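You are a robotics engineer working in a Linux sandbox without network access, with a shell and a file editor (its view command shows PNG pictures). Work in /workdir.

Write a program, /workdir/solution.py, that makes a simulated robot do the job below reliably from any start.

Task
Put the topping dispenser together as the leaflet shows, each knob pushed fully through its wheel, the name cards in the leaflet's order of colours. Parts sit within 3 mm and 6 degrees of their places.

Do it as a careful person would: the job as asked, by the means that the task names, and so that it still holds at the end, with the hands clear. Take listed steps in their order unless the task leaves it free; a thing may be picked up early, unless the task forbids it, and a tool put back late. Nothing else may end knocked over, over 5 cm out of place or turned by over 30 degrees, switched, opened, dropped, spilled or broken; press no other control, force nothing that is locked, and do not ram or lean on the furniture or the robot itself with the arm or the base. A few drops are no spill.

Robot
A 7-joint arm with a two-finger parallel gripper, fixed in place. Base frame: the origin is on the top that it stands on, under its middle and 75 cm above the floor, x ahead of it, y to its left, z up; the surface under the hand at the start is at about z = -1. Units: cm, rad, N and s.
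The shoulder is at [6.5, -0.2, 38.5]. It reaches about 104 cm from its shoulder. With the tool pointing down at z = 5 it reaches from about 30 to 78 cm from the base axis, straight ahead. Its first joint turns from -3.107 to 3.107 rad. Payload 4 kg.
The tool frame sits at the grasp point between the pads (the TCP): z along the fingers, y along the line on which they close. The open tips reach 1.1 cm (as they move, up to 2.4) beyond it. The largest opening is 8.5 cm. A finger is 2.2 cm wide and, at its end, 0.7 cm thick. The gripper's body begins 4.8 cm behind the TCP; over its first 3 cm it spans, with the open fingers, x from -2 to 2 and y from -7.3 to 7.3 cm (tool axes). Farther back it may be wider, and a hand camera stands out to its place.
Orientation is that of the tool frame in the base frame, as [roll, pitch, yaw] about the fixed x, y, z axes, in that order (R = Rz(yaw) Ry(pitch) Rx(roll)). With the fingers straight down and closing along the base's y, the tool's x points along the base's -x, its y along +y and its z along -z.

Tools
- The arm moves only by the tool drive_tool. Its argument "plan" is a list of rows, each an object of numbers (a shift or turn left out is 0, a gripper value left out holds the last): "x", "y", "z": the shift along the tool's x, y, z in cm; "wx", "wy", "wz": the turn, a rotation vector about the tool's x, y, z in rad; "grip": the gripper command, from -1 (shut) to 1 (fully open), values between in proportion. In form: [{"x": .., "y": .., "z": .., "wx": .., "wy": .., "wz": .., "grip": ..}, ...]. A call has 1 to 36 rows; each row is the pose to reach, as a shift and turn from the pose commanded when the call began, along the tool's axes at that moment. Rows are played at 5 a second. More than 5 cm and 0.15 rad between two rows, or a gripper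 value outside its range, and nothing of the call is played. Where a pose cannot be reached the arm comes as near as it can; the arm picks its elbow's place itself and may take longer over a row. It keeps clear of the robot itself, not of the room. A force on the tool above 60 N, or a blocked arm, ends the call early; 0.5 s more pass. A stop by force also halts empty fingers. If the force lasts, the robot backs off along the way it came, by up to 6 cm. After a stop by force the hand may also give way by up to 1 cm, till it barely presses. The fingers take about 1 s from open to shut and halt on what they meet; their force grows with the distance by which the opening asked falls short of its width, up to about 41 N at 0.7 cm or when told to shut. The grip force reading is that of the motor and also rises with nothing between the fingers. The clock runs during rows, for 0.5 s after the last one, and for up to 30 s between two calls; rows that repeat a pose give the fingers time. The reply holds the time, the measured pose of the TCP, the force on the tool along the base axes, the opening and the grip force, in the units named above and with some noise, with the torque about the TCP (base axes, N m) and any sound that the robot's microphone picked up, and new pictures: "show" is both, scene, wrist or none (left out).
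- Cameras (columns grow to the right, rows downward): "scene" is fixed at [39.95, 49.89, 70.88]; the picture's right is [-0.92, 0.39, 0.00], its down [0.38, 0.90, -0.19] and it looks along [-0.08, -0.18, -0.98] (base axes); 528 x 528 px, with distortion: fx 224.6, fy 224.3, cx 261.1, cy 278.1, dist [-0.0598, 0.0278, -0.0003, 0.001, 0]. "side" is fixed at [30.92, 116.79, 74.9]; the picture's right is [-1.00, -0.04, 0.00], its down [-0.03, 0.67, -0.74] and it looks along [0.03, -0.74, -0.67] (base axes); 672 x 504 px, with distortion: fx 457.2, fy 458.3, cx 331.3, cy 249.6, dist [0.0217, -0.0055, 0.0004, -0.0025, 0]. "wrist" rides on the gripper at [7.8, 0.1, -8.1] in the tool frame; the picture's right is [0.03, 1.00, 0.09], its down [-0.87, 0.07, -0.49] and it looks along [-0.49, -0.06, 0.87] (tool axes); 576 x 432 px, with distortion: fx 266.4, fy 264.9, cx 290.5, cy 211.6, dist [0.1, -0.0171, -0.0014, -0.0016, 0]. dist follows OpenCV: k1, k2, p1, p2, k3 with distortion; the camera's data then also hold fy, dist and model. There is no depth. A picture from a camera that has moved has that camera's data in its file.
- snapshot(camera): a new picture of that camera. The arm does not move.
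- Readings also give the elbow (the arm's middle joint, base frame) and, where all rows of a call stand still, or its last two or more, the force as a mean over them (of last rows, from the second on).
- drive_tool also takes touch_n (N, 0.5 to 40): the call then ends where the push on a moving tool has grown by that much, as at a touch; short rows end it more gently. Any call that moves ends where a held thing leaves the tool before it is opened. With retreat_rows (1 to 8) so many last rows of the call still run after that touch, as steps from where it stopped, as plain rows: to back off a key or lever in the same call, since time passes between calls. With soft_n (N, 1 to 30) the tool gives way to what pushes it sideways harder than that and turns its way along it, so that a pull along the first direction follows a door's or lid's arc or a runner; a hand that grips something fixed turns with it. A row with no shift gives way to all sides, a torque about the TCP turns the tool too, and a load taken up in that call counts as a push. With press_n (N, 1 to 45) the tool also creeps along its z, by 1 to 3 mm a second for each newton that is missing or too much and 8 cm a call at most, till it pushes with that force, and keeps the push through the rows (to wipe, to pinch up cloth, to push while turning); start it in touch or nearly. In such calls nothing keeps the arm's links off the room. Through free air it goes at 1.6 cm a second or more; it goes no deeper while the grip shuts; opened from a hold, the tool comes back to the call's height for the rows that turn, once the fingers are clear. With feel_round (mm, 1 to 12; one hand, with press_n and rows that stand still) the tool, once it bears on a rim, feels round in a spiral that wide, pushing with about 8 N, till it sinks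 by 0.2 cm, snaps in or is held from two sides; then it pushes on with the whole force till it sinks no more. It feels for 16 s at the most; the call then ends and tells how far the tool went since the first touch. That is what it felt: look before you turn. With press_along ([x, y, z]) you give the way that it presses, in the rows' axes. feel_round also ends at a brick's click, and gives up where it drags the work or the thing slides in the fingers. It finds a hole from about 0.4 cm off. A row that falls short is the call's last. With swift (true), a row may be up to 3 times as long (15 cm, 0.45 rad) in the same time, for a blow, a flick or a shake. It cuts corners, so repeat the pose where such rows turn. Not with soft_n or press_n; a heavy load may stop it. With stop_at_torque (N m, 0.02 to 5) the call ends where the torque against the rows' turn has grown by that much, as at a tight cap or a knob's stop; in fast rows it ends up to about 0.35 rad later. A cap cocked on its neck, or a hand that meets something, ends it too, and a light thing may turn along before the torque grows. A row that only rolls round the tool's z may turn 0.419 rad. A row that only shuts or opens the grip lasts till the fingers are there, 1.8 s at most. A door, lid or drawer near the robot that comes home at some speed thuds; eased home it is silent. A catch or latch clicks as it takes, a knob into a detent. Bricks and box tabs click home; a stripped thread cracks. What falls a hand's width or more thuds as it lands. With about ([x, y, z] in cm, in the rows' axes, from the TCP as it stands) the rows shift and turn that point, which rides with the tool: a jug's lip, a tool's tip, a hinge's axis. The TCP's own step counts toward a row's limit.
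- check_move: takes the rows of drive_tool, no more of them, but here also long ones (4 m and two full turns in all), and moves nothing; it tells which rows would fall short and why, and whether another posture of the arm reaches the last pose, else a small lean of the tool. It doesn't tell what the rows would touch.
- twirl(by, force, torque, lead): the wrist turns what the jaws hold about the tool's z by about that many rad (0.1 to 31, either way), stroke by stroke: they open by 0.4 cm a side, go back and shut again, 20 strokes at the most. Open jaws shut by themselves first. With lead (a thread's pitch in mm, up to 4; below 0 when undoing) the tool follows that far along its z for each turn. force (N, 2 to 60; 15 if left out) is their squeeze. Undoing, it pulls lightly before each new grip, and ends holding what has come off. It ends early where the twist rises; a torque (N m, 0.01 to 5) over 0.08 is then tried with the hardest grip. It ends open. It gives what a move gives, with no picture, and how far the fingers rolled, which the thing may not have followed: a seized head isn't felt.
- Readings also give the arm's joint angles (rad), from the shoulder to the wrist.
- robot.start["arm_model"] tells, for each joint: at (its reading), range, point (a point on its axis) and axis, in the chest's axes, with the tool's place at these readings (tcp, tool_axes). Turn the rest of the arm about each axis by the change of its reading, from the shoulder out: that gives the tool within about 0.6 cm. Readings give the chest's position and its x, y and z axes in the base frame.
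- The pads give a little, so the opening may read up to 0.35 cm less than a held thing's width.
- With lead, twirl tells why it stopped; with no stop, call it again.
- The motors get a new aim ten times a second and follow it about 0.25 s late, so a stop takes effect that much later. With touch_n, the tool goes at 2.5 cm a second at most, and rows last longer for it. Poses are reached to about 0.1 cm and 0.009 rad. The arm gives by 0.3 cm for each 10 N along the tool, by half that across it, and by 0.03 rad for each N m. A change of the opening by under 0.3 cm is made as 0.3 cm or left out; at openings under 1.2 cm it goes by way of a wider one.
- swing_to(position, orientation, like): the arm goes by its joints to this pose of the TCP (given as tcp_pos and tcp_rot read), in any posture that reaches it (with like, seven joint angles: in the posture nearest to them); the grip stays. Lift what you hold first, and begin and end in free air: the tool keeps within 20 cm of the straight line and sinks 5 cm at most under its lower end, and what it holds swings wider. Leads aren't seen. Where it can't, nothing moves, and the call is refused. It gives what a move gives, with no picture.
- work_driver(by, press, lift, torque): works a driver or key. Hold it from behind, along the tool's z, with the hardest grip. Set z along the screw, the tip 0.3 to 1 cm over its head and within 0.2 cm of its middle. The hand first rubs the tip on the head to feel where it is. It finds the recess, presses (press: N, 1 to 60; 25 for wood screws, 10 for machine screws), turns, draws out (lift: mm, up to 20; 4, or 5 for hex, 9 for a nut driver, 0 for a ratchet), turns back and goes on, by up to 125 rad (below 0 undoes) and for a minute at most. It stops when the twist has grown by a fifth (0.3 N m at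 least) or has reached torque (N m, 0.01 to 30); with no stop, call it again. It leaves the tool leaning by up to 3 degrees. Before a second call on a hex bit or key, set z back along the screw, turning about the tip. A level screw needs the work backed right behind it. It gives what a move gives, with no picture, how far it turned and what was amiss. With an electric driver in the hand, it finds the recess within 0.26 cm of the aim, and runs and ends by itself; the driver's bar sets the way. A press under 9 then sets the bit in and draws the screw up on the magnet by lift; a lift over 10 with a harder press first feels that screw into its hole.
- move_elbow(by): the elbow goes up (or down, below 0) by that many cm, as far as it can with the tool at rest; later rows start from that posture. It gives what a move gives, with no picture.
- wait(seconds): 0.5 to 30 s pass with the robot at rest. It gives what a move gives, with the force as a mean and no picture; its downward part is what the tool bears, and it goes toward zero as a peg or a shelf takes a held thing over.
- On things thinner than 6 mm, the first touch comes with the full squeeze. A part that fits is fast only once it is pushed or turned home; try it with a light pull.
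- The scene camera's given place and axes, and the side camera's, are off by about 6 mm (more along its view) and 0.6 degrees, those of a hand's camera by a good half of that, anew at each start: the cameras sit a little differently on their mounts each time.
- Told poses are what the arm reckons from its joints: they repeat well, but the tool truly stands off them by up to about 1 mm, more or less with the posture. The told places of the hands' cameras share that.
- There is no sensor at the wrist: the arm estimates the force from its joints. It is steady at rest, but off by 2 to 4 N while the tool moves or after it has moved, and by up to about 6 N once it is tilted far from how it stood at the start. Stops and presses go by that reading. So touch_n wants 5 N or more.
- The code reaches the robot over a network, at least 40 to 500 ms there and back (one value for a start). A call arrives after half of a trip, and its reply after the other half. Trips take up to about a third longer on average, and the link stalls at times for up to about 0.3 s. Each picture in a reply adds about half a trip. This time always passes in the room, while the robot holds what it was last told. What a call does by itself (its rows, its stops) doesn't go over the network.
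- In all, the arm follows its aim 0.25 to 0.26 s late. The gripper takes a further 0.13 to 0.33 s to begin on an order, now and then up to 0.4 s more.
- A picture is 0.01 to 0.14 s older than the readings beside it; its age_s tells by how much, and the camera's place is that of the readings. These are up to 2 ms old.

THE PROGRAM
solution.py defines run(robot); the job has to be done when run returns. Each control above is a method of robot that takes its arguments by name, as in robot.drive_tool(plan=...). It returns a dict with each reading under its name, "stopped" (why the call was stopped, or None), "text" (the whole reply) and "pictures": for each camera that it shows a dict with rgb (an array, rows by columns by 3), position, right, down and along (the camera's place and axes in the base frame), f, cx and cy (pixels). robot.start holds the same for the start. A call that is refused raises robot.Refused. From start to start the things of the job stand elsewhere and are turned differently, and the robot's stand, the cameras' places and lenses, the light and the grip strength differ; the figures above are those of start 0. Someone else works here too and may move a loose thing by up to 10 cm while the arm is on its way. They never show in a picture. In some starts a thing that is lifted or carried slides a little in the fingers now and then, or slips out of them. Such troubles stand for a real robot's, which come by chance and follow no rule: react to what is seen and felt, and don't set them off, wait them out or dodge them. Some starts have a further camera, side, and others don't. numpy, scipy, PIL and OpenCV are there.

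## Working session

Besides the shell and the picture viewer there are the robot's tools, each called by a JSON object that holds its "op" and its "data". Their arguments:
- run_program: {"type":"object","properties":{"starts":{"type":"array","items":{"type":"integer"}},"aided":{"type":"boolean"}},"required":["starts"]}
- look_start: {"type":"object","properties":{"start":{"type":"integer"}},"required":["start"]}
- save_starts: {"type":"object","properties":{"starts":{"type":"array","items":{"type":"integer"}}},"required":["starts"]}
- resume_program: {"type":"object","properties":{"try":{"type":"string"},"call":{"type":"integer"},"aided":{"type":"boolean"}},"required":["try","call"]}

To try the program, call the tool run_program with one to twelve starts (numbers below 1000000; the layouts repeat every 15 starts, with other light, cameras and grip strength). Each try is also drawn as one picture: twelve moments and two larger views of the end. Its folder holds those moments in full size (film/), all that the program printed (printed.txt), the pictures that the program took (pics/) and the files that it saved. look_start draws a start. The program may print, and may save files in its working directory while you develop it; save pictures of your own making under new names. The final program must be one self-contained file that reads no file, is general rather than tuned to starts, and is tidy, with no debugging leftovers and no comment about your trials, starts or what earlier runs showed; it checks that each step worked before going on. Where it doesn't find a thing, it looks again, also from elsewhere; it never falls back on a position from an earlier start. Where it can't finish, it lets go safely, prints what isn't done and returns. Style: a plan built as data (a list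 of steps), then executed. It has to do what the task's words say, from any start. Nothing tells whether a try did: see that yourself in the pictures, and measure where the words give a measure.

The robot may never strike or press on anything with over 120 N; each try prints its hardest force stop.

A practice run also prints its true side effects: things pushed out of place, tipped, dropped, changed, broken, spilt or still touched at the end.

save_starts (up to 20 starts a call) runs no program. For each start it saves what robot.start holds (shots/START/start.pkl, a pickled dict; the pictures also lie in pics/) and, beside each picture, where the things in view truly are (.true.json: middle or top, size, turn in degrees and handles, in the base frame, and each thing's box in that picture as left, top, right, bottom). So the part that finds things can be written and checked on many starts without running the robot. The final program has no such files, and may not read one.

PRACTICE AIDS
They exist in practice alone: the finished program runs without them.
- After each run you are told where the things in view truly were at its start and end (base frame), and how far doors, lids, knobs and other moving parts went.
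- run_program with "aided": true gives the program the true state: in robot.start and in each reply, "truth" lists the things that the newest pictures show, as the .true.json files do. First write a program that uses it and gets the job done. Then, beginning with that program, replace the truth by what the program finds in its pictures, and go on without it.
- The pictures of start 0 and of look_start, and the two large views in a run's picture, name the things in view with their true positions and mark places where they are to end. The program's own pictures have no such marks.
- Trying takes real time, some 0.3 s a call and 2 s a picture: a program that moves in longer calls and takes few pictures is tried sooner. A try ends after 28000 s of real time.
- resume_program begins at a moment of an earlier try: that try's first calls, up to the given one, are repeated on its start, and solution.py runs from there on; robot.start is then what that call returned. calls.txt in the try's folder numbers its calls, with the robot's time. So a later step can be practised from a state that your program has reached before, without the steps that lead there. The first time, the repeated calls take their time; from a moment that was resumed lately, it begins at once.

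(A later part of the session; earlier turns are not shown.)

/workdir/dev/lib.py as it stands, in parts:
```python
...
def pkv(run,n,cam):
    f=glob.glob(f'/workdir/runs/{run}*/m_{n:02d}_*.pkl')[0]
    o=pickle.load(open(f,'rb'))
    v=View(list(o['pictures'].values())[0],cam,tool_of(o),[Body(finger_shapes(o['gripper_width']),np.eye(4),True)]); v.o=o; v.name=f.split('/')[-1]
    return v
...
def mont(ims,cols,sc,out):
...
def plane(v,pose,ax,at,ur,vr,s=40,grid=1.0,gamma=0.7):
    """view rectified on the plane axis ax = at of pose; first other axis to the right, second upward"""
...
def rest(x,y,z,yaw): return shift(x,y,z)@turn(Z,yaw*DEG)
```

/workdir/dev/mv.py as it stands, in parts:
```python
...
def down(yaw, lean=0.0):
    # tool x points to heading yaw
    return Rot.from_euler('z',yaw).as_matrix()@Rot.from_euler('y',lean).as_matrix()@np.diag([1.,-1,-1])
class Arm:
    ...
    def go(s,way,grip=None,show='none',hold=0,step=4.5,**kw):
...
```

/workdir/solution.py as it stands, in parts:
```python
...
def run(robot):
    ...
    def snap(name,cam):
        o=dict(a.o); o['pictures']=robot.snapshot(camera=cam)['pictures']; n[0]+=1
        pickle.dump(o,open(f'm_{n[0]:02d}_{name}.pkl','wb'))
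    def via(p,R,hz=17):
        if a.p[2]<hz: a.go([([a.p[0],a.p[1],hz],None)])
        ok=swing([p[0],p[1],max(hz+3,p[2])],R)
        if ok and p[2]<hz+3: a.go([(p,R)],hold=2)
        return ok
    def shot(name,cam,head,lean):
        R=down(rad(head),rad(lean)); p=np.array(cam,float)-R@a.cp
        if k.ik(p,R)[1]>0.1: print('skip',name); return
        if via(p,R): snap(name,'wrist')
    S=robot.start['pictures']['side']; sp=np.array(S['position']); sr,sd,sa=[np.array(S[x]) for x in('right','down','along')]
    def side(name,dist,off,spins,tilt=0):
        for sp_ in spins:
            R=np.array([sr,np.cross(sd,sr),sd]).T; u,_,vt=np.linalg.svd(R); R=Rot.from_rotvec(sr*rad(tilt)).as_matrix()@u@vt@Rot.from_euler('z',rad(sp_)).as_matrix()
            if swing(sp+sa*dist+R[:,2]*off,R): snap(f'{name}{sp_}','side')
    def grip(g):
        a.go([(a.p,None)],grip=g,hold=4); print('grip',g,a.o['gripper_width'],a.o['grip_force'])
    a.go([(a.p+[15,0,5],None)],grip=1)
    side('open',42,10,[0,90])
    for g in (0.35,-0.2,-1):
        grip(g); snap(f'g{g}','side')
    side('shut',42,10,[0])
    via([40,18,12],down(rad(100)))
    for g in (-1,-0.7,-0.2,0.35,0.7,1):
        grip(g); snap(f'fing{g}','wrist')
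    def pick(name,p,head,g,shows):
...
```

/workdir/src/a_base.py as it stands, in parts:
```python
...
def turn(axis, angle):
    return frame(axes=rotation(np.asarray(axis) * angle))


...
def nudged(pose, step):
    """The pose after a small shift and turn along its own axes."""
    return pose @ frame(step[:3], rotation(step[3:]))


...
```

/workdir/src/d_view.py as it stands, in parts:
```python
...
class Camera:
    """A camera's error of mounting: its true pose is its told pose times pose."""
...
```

View /workdir/v/a.png

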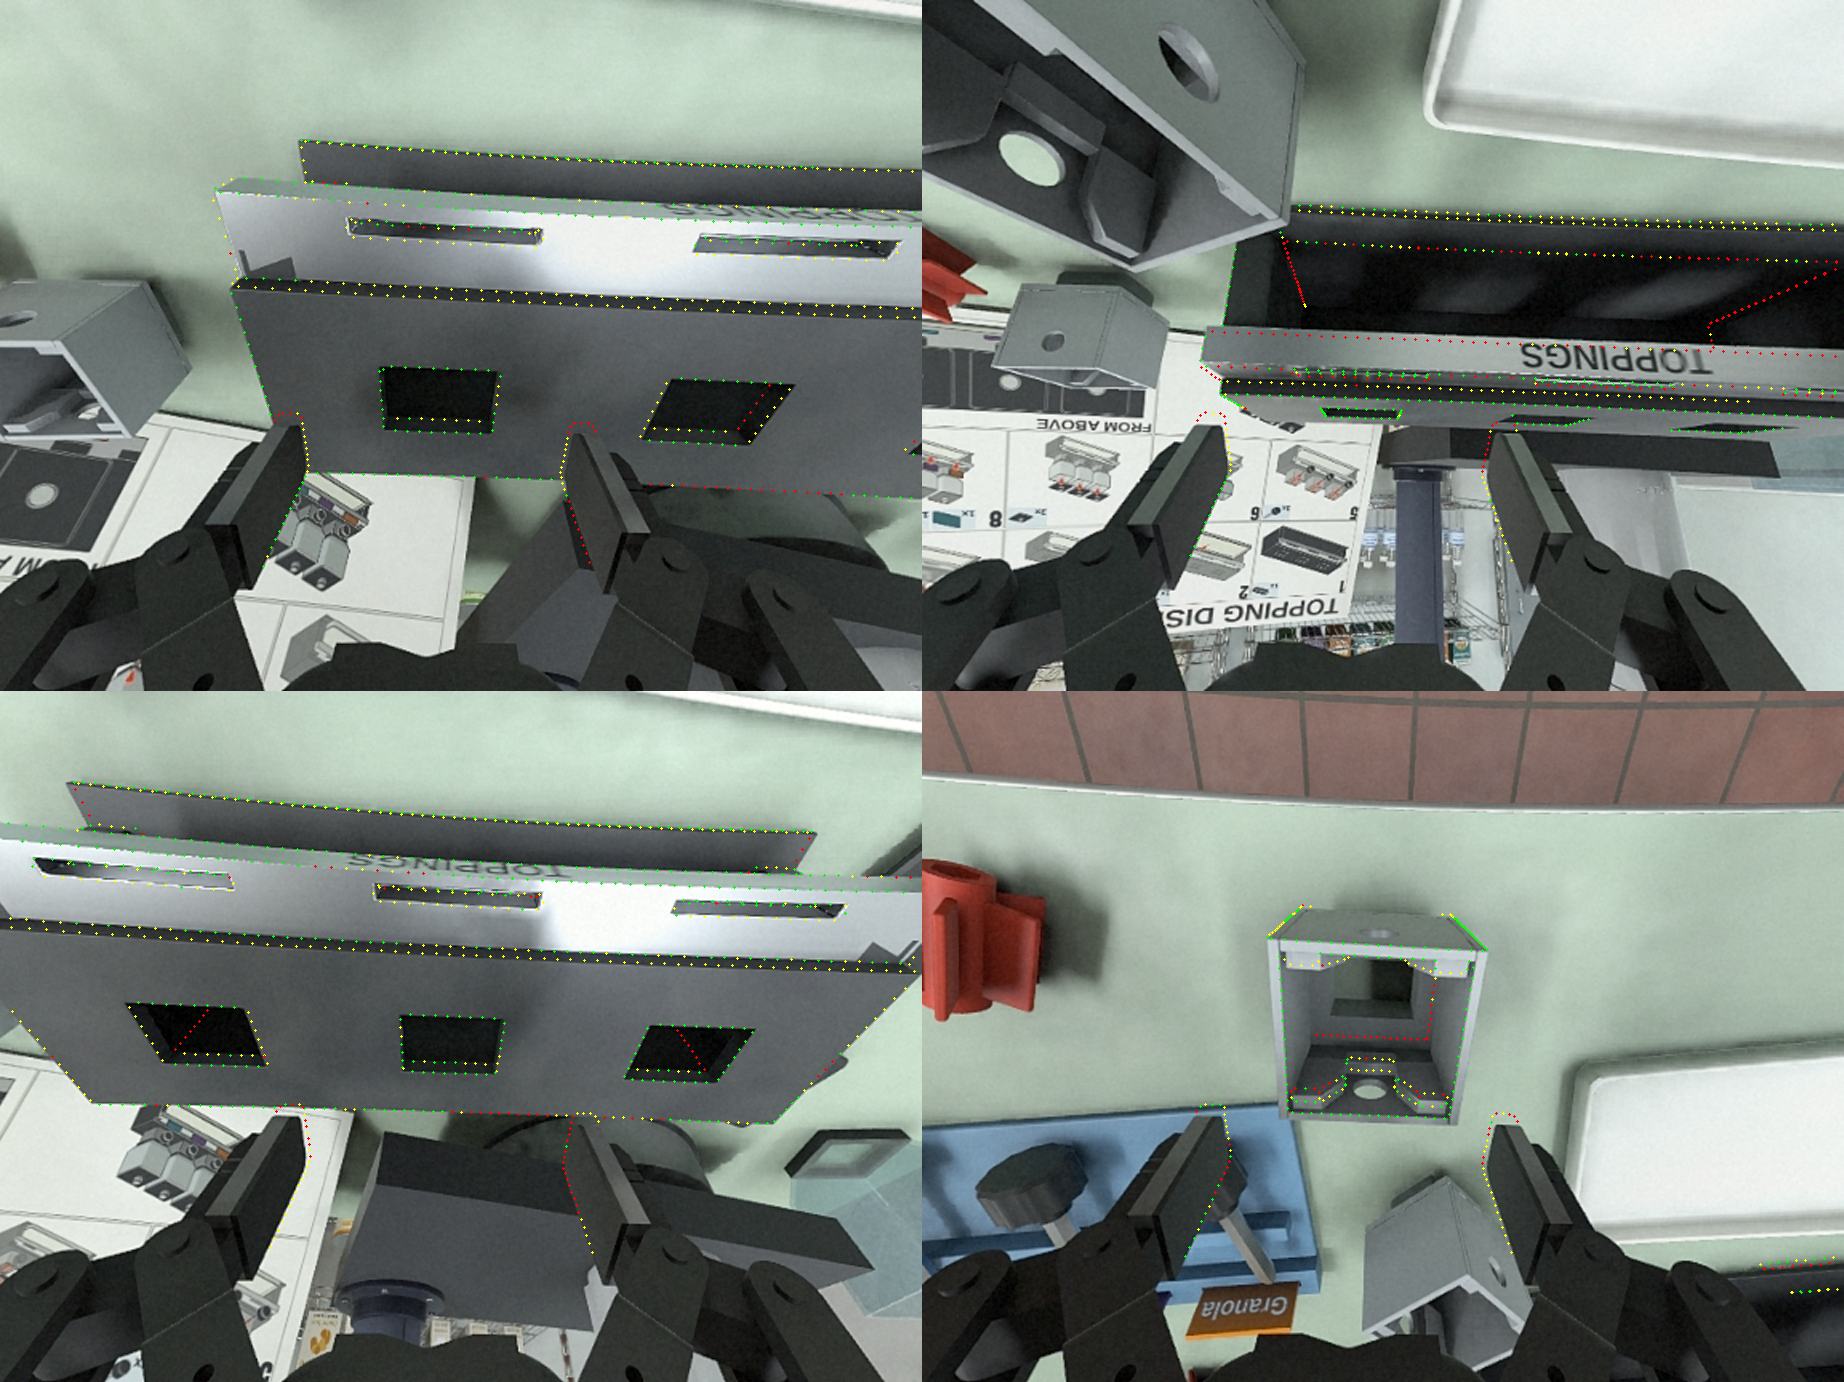

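```bash
cd /workdir && python3 - <<'EOF'
s=open('solution.py').read()
i=s.index("    a.go([(a.p+[15,0,5],None)],grip=1)")
s=s[:i]+'''
    def pick(name,p,head,g,shows,lean=0):
        R=down(rad(head),rad(lean))
        a.go([(a.p+[0,0,max(0,18-a.p[2])],None)]); grip(g)
        via(p,R); grip(-1); a.go([(a.p+[0,0,12],None)],hold=2); snap(name+'_held','wrist'); print(a.o['text'])
        for d,off,sp_,t in shows: side(name,d,off,sp_,t)
        via(np.array(p)+[0,0,0.1],R); grip(g); a.go([(a.p+[0,0,12],None)])
    a.go([(a.p+[15,0,5],None)],grip=1)
    shot('wheel',[14.1,54.2,13],7,-3)
    shot('wheel',[24,55.4,11.5],7,15)
    shot('wheel',[14.1,54.2,13],97,-3)
    h=np.array([np.cos(rad(8)),np.sin(rad(8))])
    shot('knob',[34,58.6,14],8,-5)
    shot('knob',[25,57.5,14],188,0)
    pick('knob',[*(np.array([32.7,58.6])+3.3*h),T+3.2],188,0.2,[(33,0,[0,90,45],0)])
    pick('chute',[46.3,44.1,T+6.6],1,0.9,[(33,0,[45,90],0),(36,-2,[0],-25)])
    shot('tray',[39.7,18.6,27],10,-5)
    shot('tray',[38,30,13],10,0)
    shot('tray',[36,36,12],100,10)
    h=np.array([np.cos(rad(19)),np.sin(rad(19))])
    shot('hopper',[48.6,-19.6,26],19,-5)
    shot('hopper',[48.6,-19.6,26],109,-5)
    shot('hopper',[44.5,-8,20],109,0)
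    shot('lid',[46.5,-4.9,16],16,-5)
    shot('lid',[58,-1.6,9],16,25)
    pick('hopper',[*(np.array([48.6,-19.6])-4.2*h),T+11],109,-0.4,[(35,-5,[0,90],0),(38,-5,[0],-25)])
    pick('lid',[46.5,-4.9,T+4.0],16,0.1,[(33,0,[0],0),(36,-2,[0],-30)])
'''
open('solution.py','w').write(s)
EOF
```

```text
(no output)
```

{"op": "run_program", "data": {"starts": [14]}}

```text
start 14: the program ran to its end; ended at 245 s after 113 calls; force stops 0; side effects: none; picture: runs/008_start14/film.png
truly, at the start (base frame, cm): topping dispenser stand middle [22.5, 20.6, 4.0], turned 105.0 degrees; crumb catcher middle [39.7, 18.6, 0.5], turned 100.0 degrees; granola name card middle [27.1, 50.2, 1.8], turned -82.0 degrees; wheel chute middle [11.9, 46.4, 3.0], turned 108.0 degrees; portion wheel middle [14.1, 54.2, 1.8], turned 97.0 degrees; dispenser knob middle [33.2, 50.3, 2.0], turned 111.0 degrees; topping hopper middle [48.6, -19.6, 5.5], turned 109.0 degrees; hopper lid middle [46.5, -4.9, 1.4], turned 106.0 degrees; raisins name card middle [26.1, 57.7, 1.8], turned 96.0 degrees; wheel chute middle [32.5, 39.8, 3.0], turned 45.0 degrees; portion wheel middle [8.8, 64.8, 1.8], turned 58.0 degrees; dispenser knob middle [32.7, 58.6, 2.0], turned 98.0 degrees; topping hopper middle [32.0, -18.2, 5.5], turned 105.0 degrees; hopper lid middle [33.2, -3.4, 1.4], turned 81.0 degrees; almonds name card middle [25.1, 65.2, 1.8], turned -82.0 degrees; wheel chute middle [46.3, 44.1, 3.0], turned 91.0 degrees
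truly, at the end (base frame, cm): topping dispenser stand middle [22.5, 20.6, 4.0], turned 105.0 degrees; crumb catcher middle [39.7, 18.6, 0.5], turned 100.0 degrees; granola name card middle [27.1, 50.2, 1.8], turned -82.0 degrees; wheel chute middle [14.7, 45.4, 2.5], turned 102.0 degrees; portion wheel middle [14.1, 54.2, 1.8], turned 97.0 degrees; dispenser knob middle [33.1, 50.3, 2.0], turned 111.0 degrees; topping hopper middle [48.4, -19.6, 5.5], turned 108.0 degrees; hopper lid middle [46.5, -4.9, 1.4], turned 106.0 degrees; raisins name card middle [26.1, 57.7, 1.8], turned 96.0 degrees; wheel chute middle [32.5, 39.8, 3.0], turned 45.0 degrees; portion wheel middle [8.8, 64.8, 1.8], turned 58.0 degrees; dispenser knob middle [32.8, 58.7, 2.0], turned 98.0 degrees; topping hopper middle [32.0, -18.2, 5.5], turned 105.0 degrees; hopper lid middle [33.2, -3.4, 1.4], turned 81.0 degrees; almonds name card middle [25.1, 65.3, 1.8], turned -82.0 degrees; wheel chute middle [46.5, 44.2, 3.0], turned 91.0 degrees
51] [-0.02 -0.   -0.03  0.    0.03 -0.   -0.02] [ 0.03  0.02 -0.03] None
swing 1.8 0.9 [-0.37  0.56 -0.    1.83 -0.    0.75  2.28] [-0.02 -0.   -0.03  0.    0.02 -0.   -0.02] [-0.02  0.02  0.01] None
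STOP stopped in row 2: the held thing left the tool; the commanded pose is now the measured one
swing 5.5 2.6 [-0.24  0.37 -0.    2.23 -0.1   0.47  0.6 ] [ 0. -0.  0.  0.  0.  0. -0.] [-0.02 -0.01  0.03] None
swing 3.5 1.7 [-0.02  0.78  0.    1.48  0.13  1.29  0.23] [ 0. -0.  0.  0. -0.  0. -0.] [ 0.01 -0.03  0.03] None
grip -0.4 2.52 0.1
swing 7.0 3.5 [-0.5   0.57 -0.    1.83 -0.    0.75  2.4 ] [-0.02  0.   -0.04 -0.01  0.04  0.01 -0.04] [0.01 0.01 0.  ] None
grip -1 0.29 24.5
time: 191.2
tcp_pos: [44.7, -20.92, 22.73]
tcp_rot: [3.133, -0.001, 1.908]
force: [0.1, -0.4, -4.2]
mean force: [0.0, -0.17, -3.12]
moment: [-0.19, 0.06, 0.08]
gripper_width: 0.29
grip_force: 24.6
joint angles: [-0.539, 0.518, -0.051, 1.799, 0.024, 0.82, 2.388]
elbow: [23.61, -11.1, 74.99]
joints allow a turn about the tool's z of: [6.283, -1.745]
chest position: [-0.01, 0.0, 38.49]
chest axes: [[1.0, 0.0, 0.0], [0.0, 1.0, 0.0], [0.0, 0.0, 1.0]]
swing 4.4 4.2 [ 0.8   0.54  0.    0.86 -0.04  0.9   1.62] [-0.02  0.   -0.05 -0.    0.05 -0.   -0.03] [-0.05  0.01 -0.02] None
swing 5.5 5.3 [ 0.8   0.54  0.    0.86 -0.04  0.9   0.05] [ 0.01 -0.    0.03 -0.   -0.02  0.    0.01] [-0.    0.01 -0.03] None
refused it found no way there; nothing moved
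swing 7.9 7.7 [-0.5   0.57 -0.    1.83 -0.    0.75  2.4 ] [-0.04  0.   -0.06  0.    0.04 -0.   -0.04] [-0.04  0.04 -0.03] None
grip -0.4 2.6 0.0
grip 0.1 4.68 0.0
swing 6.4 3.4 [-0.12  0.51 -0.    1.93 -0.    0.69  0.4 ] [ 0.02  0.    0.03 -0.   -0.02  0.01  0.02] [0.04 0.03 0.05] None
grip -1 2.39 28.8
time: 229.2
tcp_pos: [46.49, -4.92, 15.69]
tcp_rot: [3.14, 0.0, 0.281]
force: [0.1, -0.2, -1.9]
mean force: [-0.39, -0.04, -1.2]
moment: [0.03, 0.14, 0.15]
gripper_width: 2.39
grip_force: 28.8
joint angles: [-0.112, 0.602, 0.016, 1.972, -0.014, 0.567, 0.417]
elbow: [29.61, -3.19, 73.1]
joints allow a turn about the tool's z of: [4.538, -3.665]
chest position: [-0.01, 0.0, 38.49]
chest axes: [[1.0, 0.0, 0.0], [0.0, 1.0, 0.0], [0.0, 0.0, 1.0]]
swing 5.1 4.5 [ 0.8   0.7   0.    0.62 -0.03  0.97  1.61] [-0.02  0.   -0.05 -0.    0.04  0.   -0.01] [-0.01  0.02  0.06] None
refused it found no way there; nothing moved
swing 5.2 3.9 [-0.12  0.51 -0.    1.93 -0.    0.69  0.4 ] [ 0.01  0.    0.01  0.   -0.01 -0.    0.01] [-0.01  0.03 -0.02] None
grip 0.1 4.63 0.1
```

```bash
cd /workdir && grep -nE "STOP|unreach|skip|refus|grip |heard" runs/008_start14/printed.txt | cut -c1-100; ls runs/008_start14/*.pkl | xargs -n1 basename | tr '\n' ' '; cd dev; python3 -c "
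from lib import *
cam=Camera()
V=[pkv('008',n,cam) for n in range(1,len(glob.glob('/workdir/runs/008*/*.pkl'))+1)]
W=[v for v in V if v.rgb.shape[0]==432]; S=[v for v in V if v.rgb.shape[0]!=432]
mont([v.rgb for v in W],4,0.85,'a.png')
mont([v.rgb[130:380,210:460] for v in S],4,1.9,'b.png')
"
```

```text
6:grip 0.2 5.12 0.1
8:grip -1 3.25 28.7
23:refused it found no way there; nothing moved
26:grip 0.2 5.15 0.1
27:grip 0.9 8.16 0.1
29:grip -1 5.59 28.2
47:grip 0.9 8.09 0.0
54:STOP stopped in row 2: the held thing left the tool; the commanded pose is now the measured one
57:grip -0.4 2.52 0.1
59:grip -1 0.29 24.5
75:refused it found no way there; nothing moved
77:grip -0.4 2.6 0.0
78:grip 0.1 4.68 0.0
80:grip -1 2.39 28.8
95:refused it found no way there; nothing moved
97:grip 0.1 4.63 0.1
m_01_wheel.pkl m_02_wheel.pkl m_03_wheel.pkl m_04_knob.pkl m_05_knob.pkl m_06_knob_held.pkl m_07_knob0.pkl m_08_knob45.pkl m_09_chute_held.pkl m_10_chute45.pkl m_11_chute90.pkl m_12_chute0.pkl m_13_tray.pkl m_14_tray.pkl m_15_tray.pkl m_16_hopper.pkl m_17_hopper.pkl m_18_hopper.pkl m_19_lid.pkl m_20_lid.pkl m_21_hopper_held.pkl m_22_hopper0.pkl m_23_hopper90.pkl m_24_lid_held.pkl m_25_lid0.pkl 
```

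View /workdir/v/a.png

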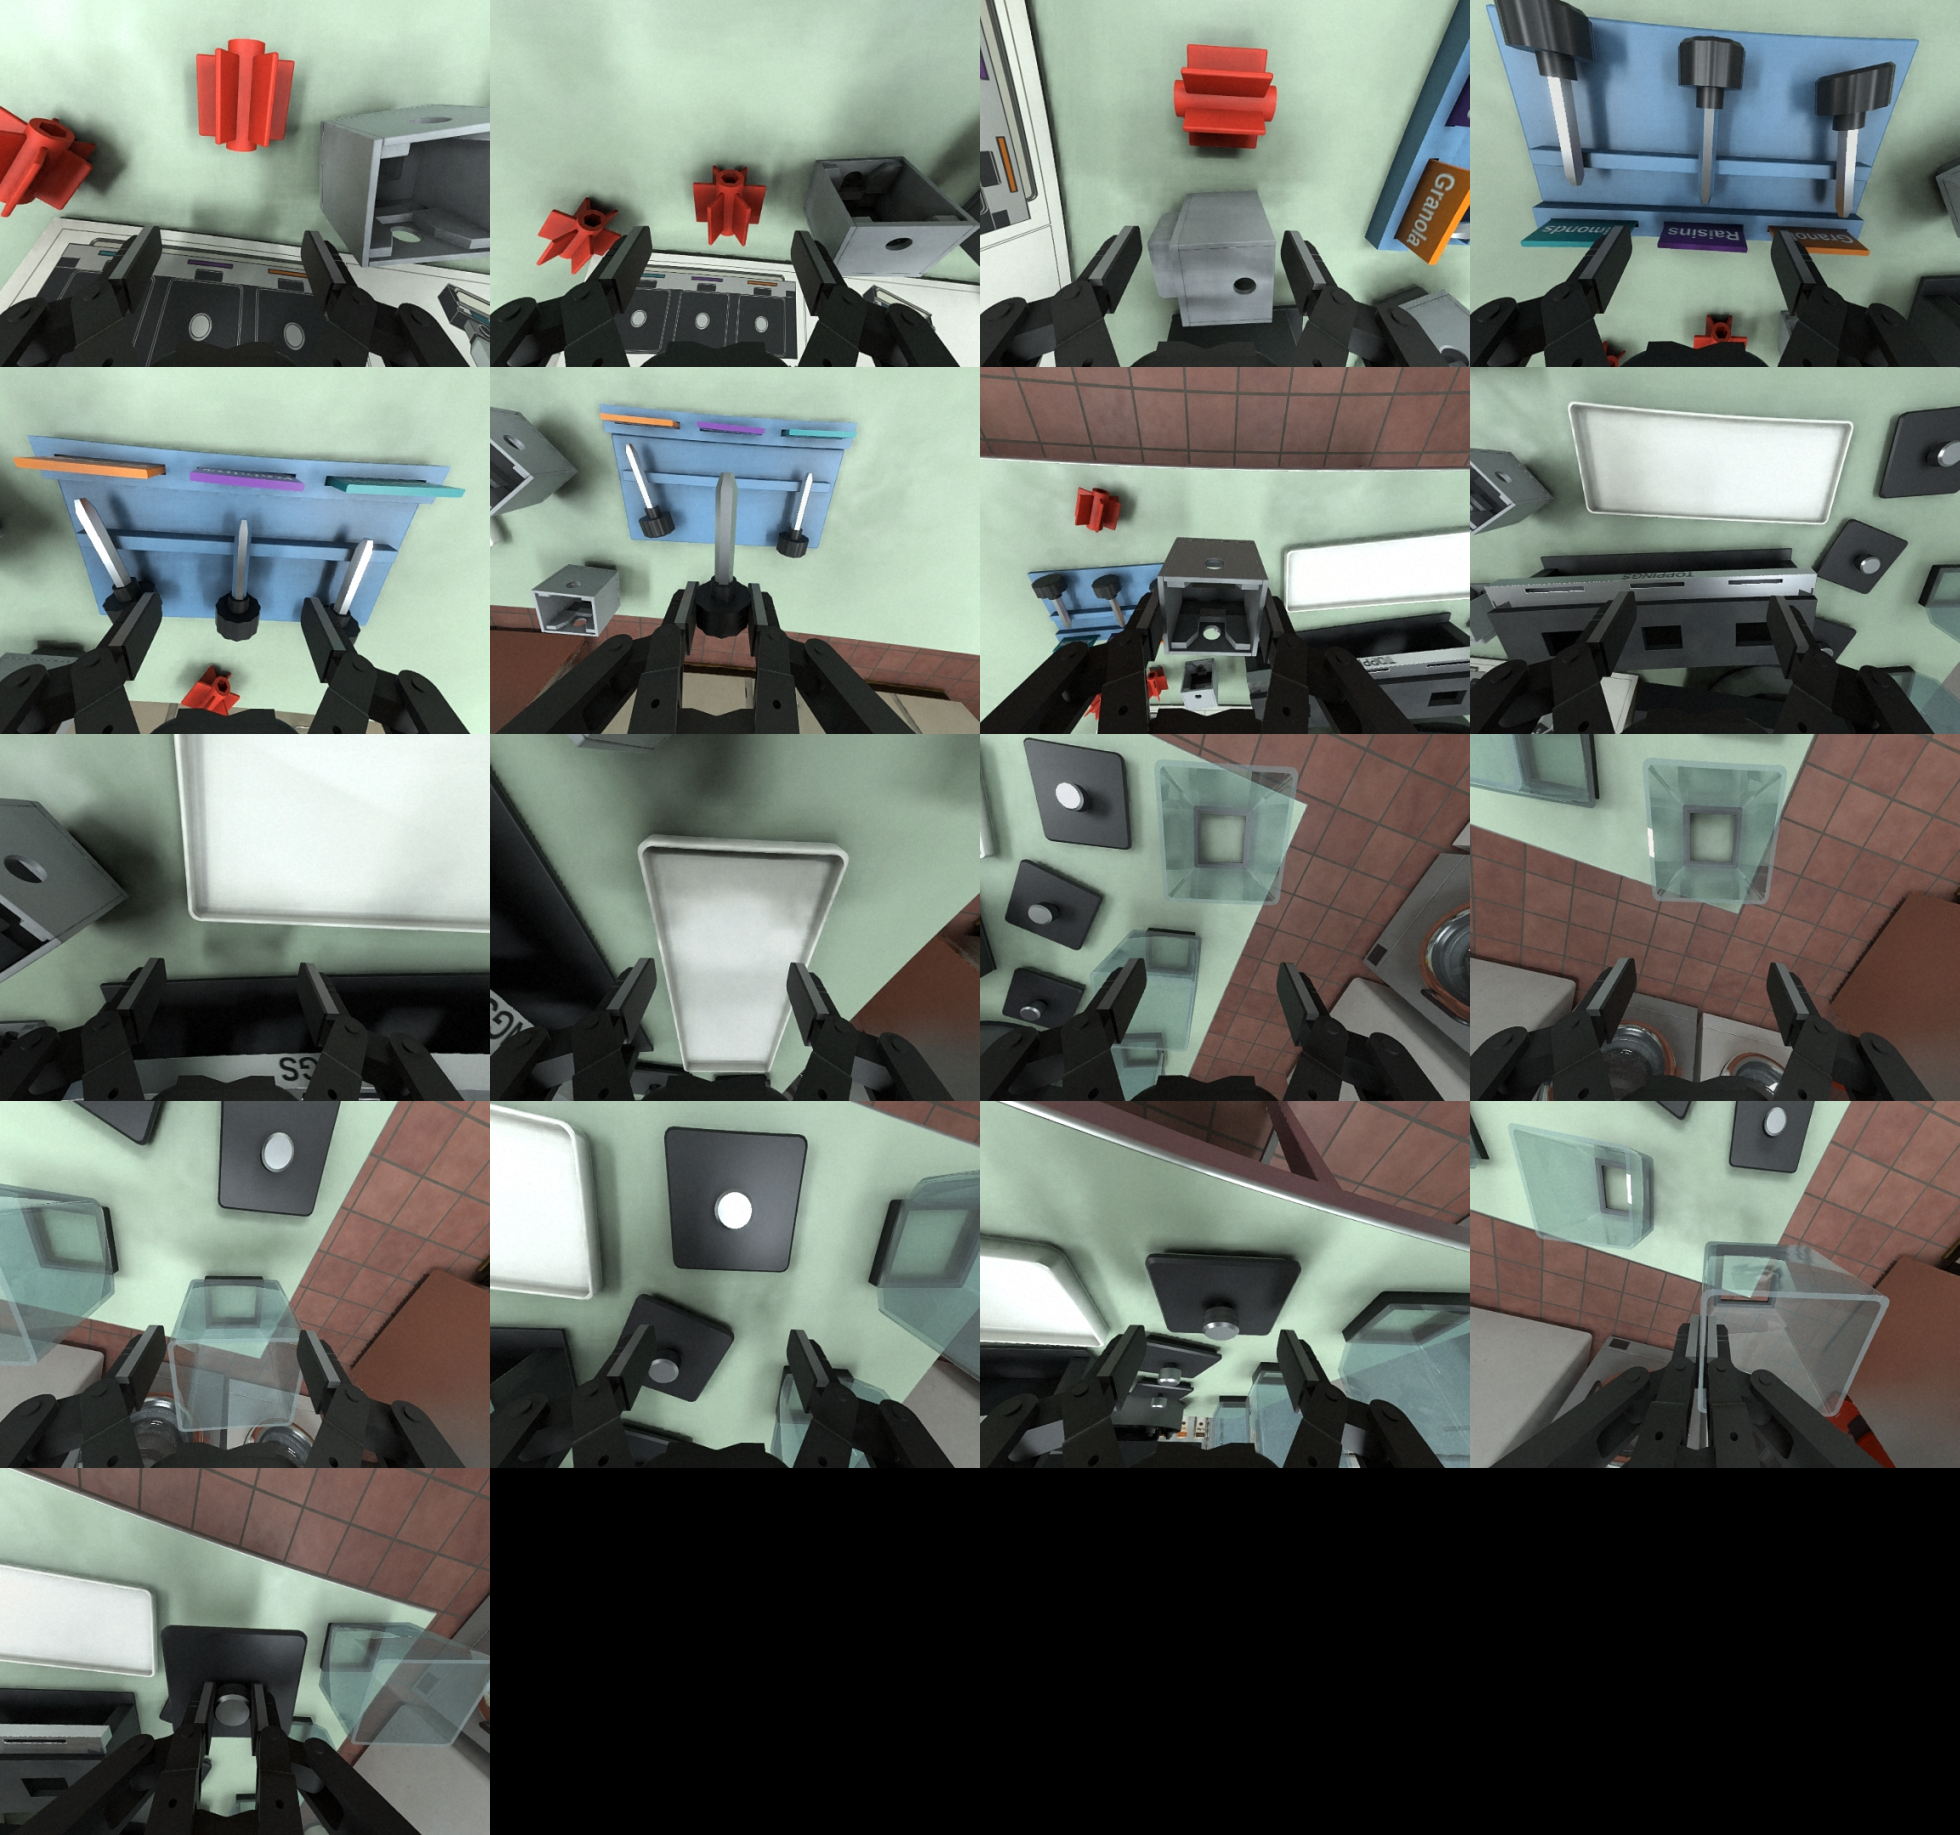

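View /workdir/v/b.png

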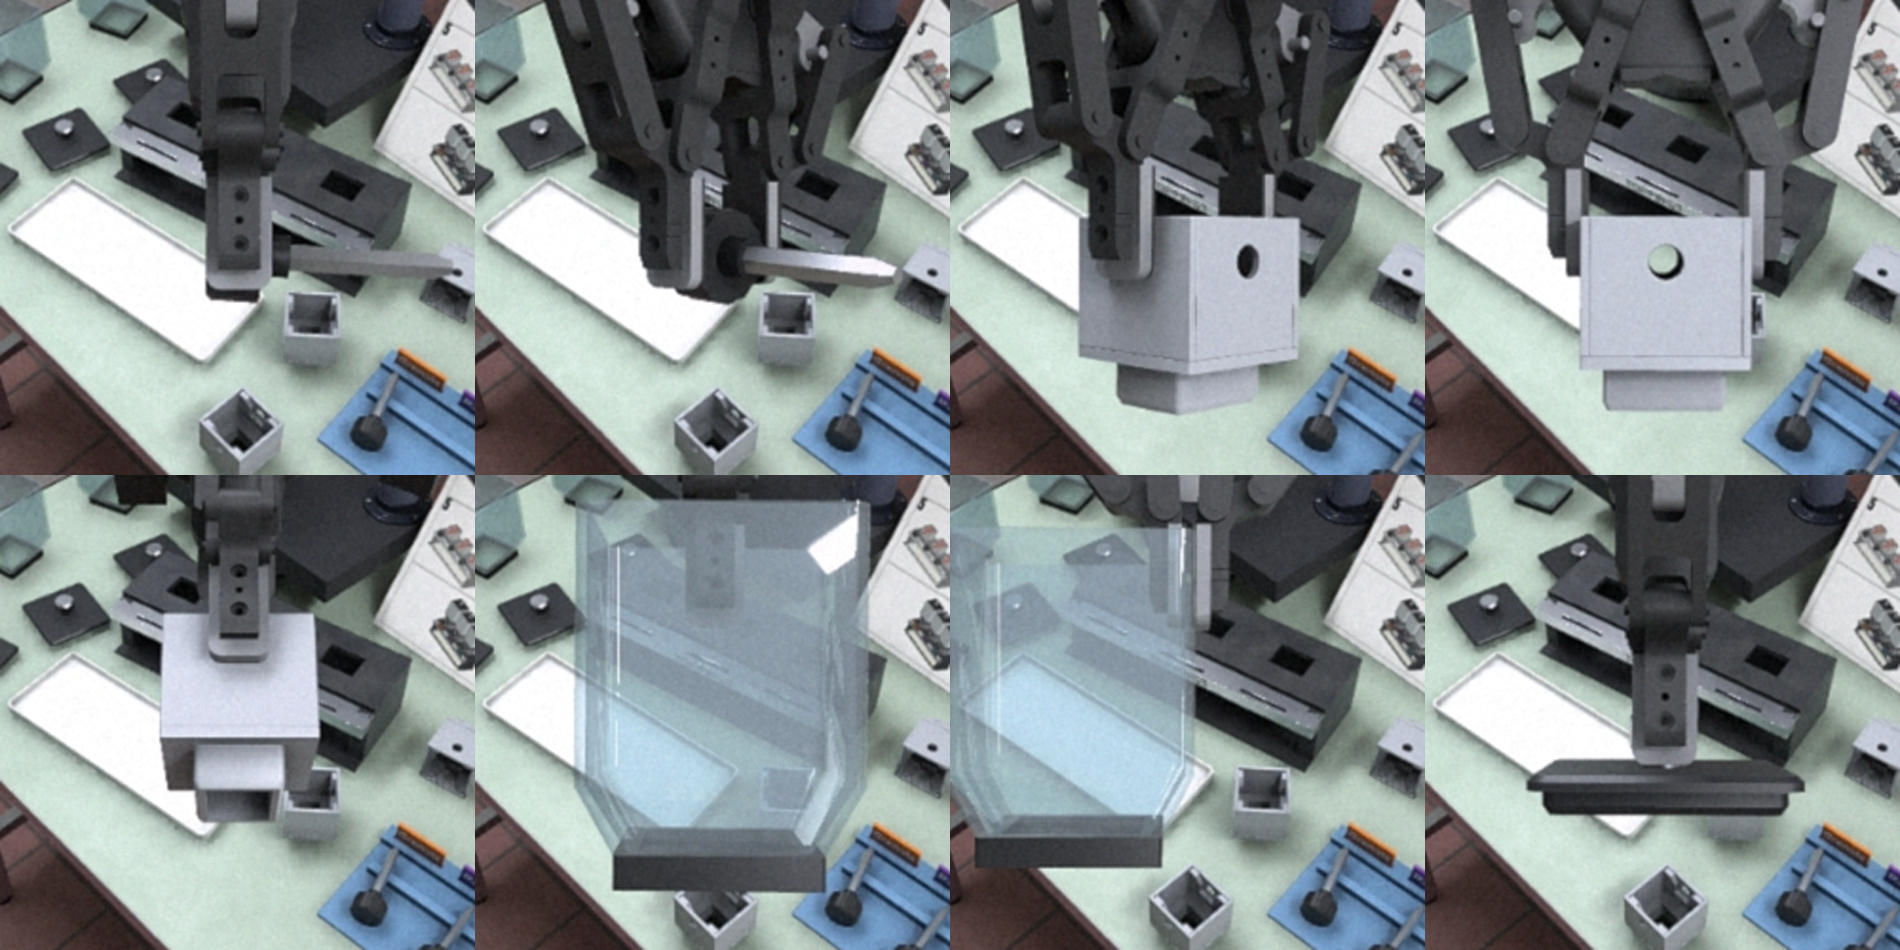

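```bash
cd /workdir/dev && cat > m2.py <<'EOF'
from lib import *
cam=Camera(); T=-0.3; cam.pose=nudged(np.eye(4),np.array([-0.207,-0.161,-0.62,0.006,0.008,0.003]))
sc=Camera()
V={n:pkv('008',n,cam if n not in (7,8,10,11,12,22,23,25) else sc) for n in range(1,26)}
F=turn(X,math.pi)
ims=[plane(V[11],V[11].tool@F,0,2.8,(-4,4),(-8,2),s=55),plane(V[11],V[11].tool@F,0,1.6,(-4,4),(-8,2),s=55),plane(V[12],V[12].tool@F,1,1.6,(-4,4),(-9,1),s=55),plane(V[12],V[12].tool@F,1,-2.1,(-4,4),(-9,1),s=55),
plane(V[7],V[7].tool@F,1,0,(-2,8.5),(-4.5,2.5),s=55),plane(V[25],V[25].tool@F,1,4.0,(-5.5,5.5),(-5,2),s=55),plane(V[22],V[22].tool@F,1,-1.1,(-5.5,5.5),(-12,-5),s=55)]
ho=rest(48.6,-19.6,T,109); li=rest(46.5,-4.9,T,106); wh=rest(14.1,54.2,T,97); kn=rest(32.7,58.6,T,98)
ims+=[plane(V[17],ho,2,1.0,(-4,4),(-4,4),s=55)]
mont(ims[:4],4,1,'t1.png'); mont(ims[4:7],3,1,'t2.png')
r3=[plane(V[17],ho,2,1.2,(-4,4),(-4,4),s=55),plane(V[17],ho,2,11.5,(-5,5),(-5,5),s=44),plane(V[19],li,2,1.2,(-5,5),(-5,5),s=44),plane(V[20],li,1,-4.4,(-5,5),(-2,5),s=44,gamma=.5)]
r4=[plane(V[1],wh,2,2.07,(-3,3),(-3,3),s=70),plane(V[2],wh,1,-2.4,(-3,3),(-1,5),s=70),plane(V[3],wh,2,2.07,(-3,3),(-3,3),s=70),plane(V[4],kn,2,2.25,(-3,3),(-5,5),s=55)]
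mont([np.array(Image.open('/workdir/v/t1.png')),np.array(Image.open('/workdir/v/t2.png'))],1,1,'a.png')
mont(r3+r4,4,1,'b.png')
EOF
python3 m2.py
```

```text
(no output)
```

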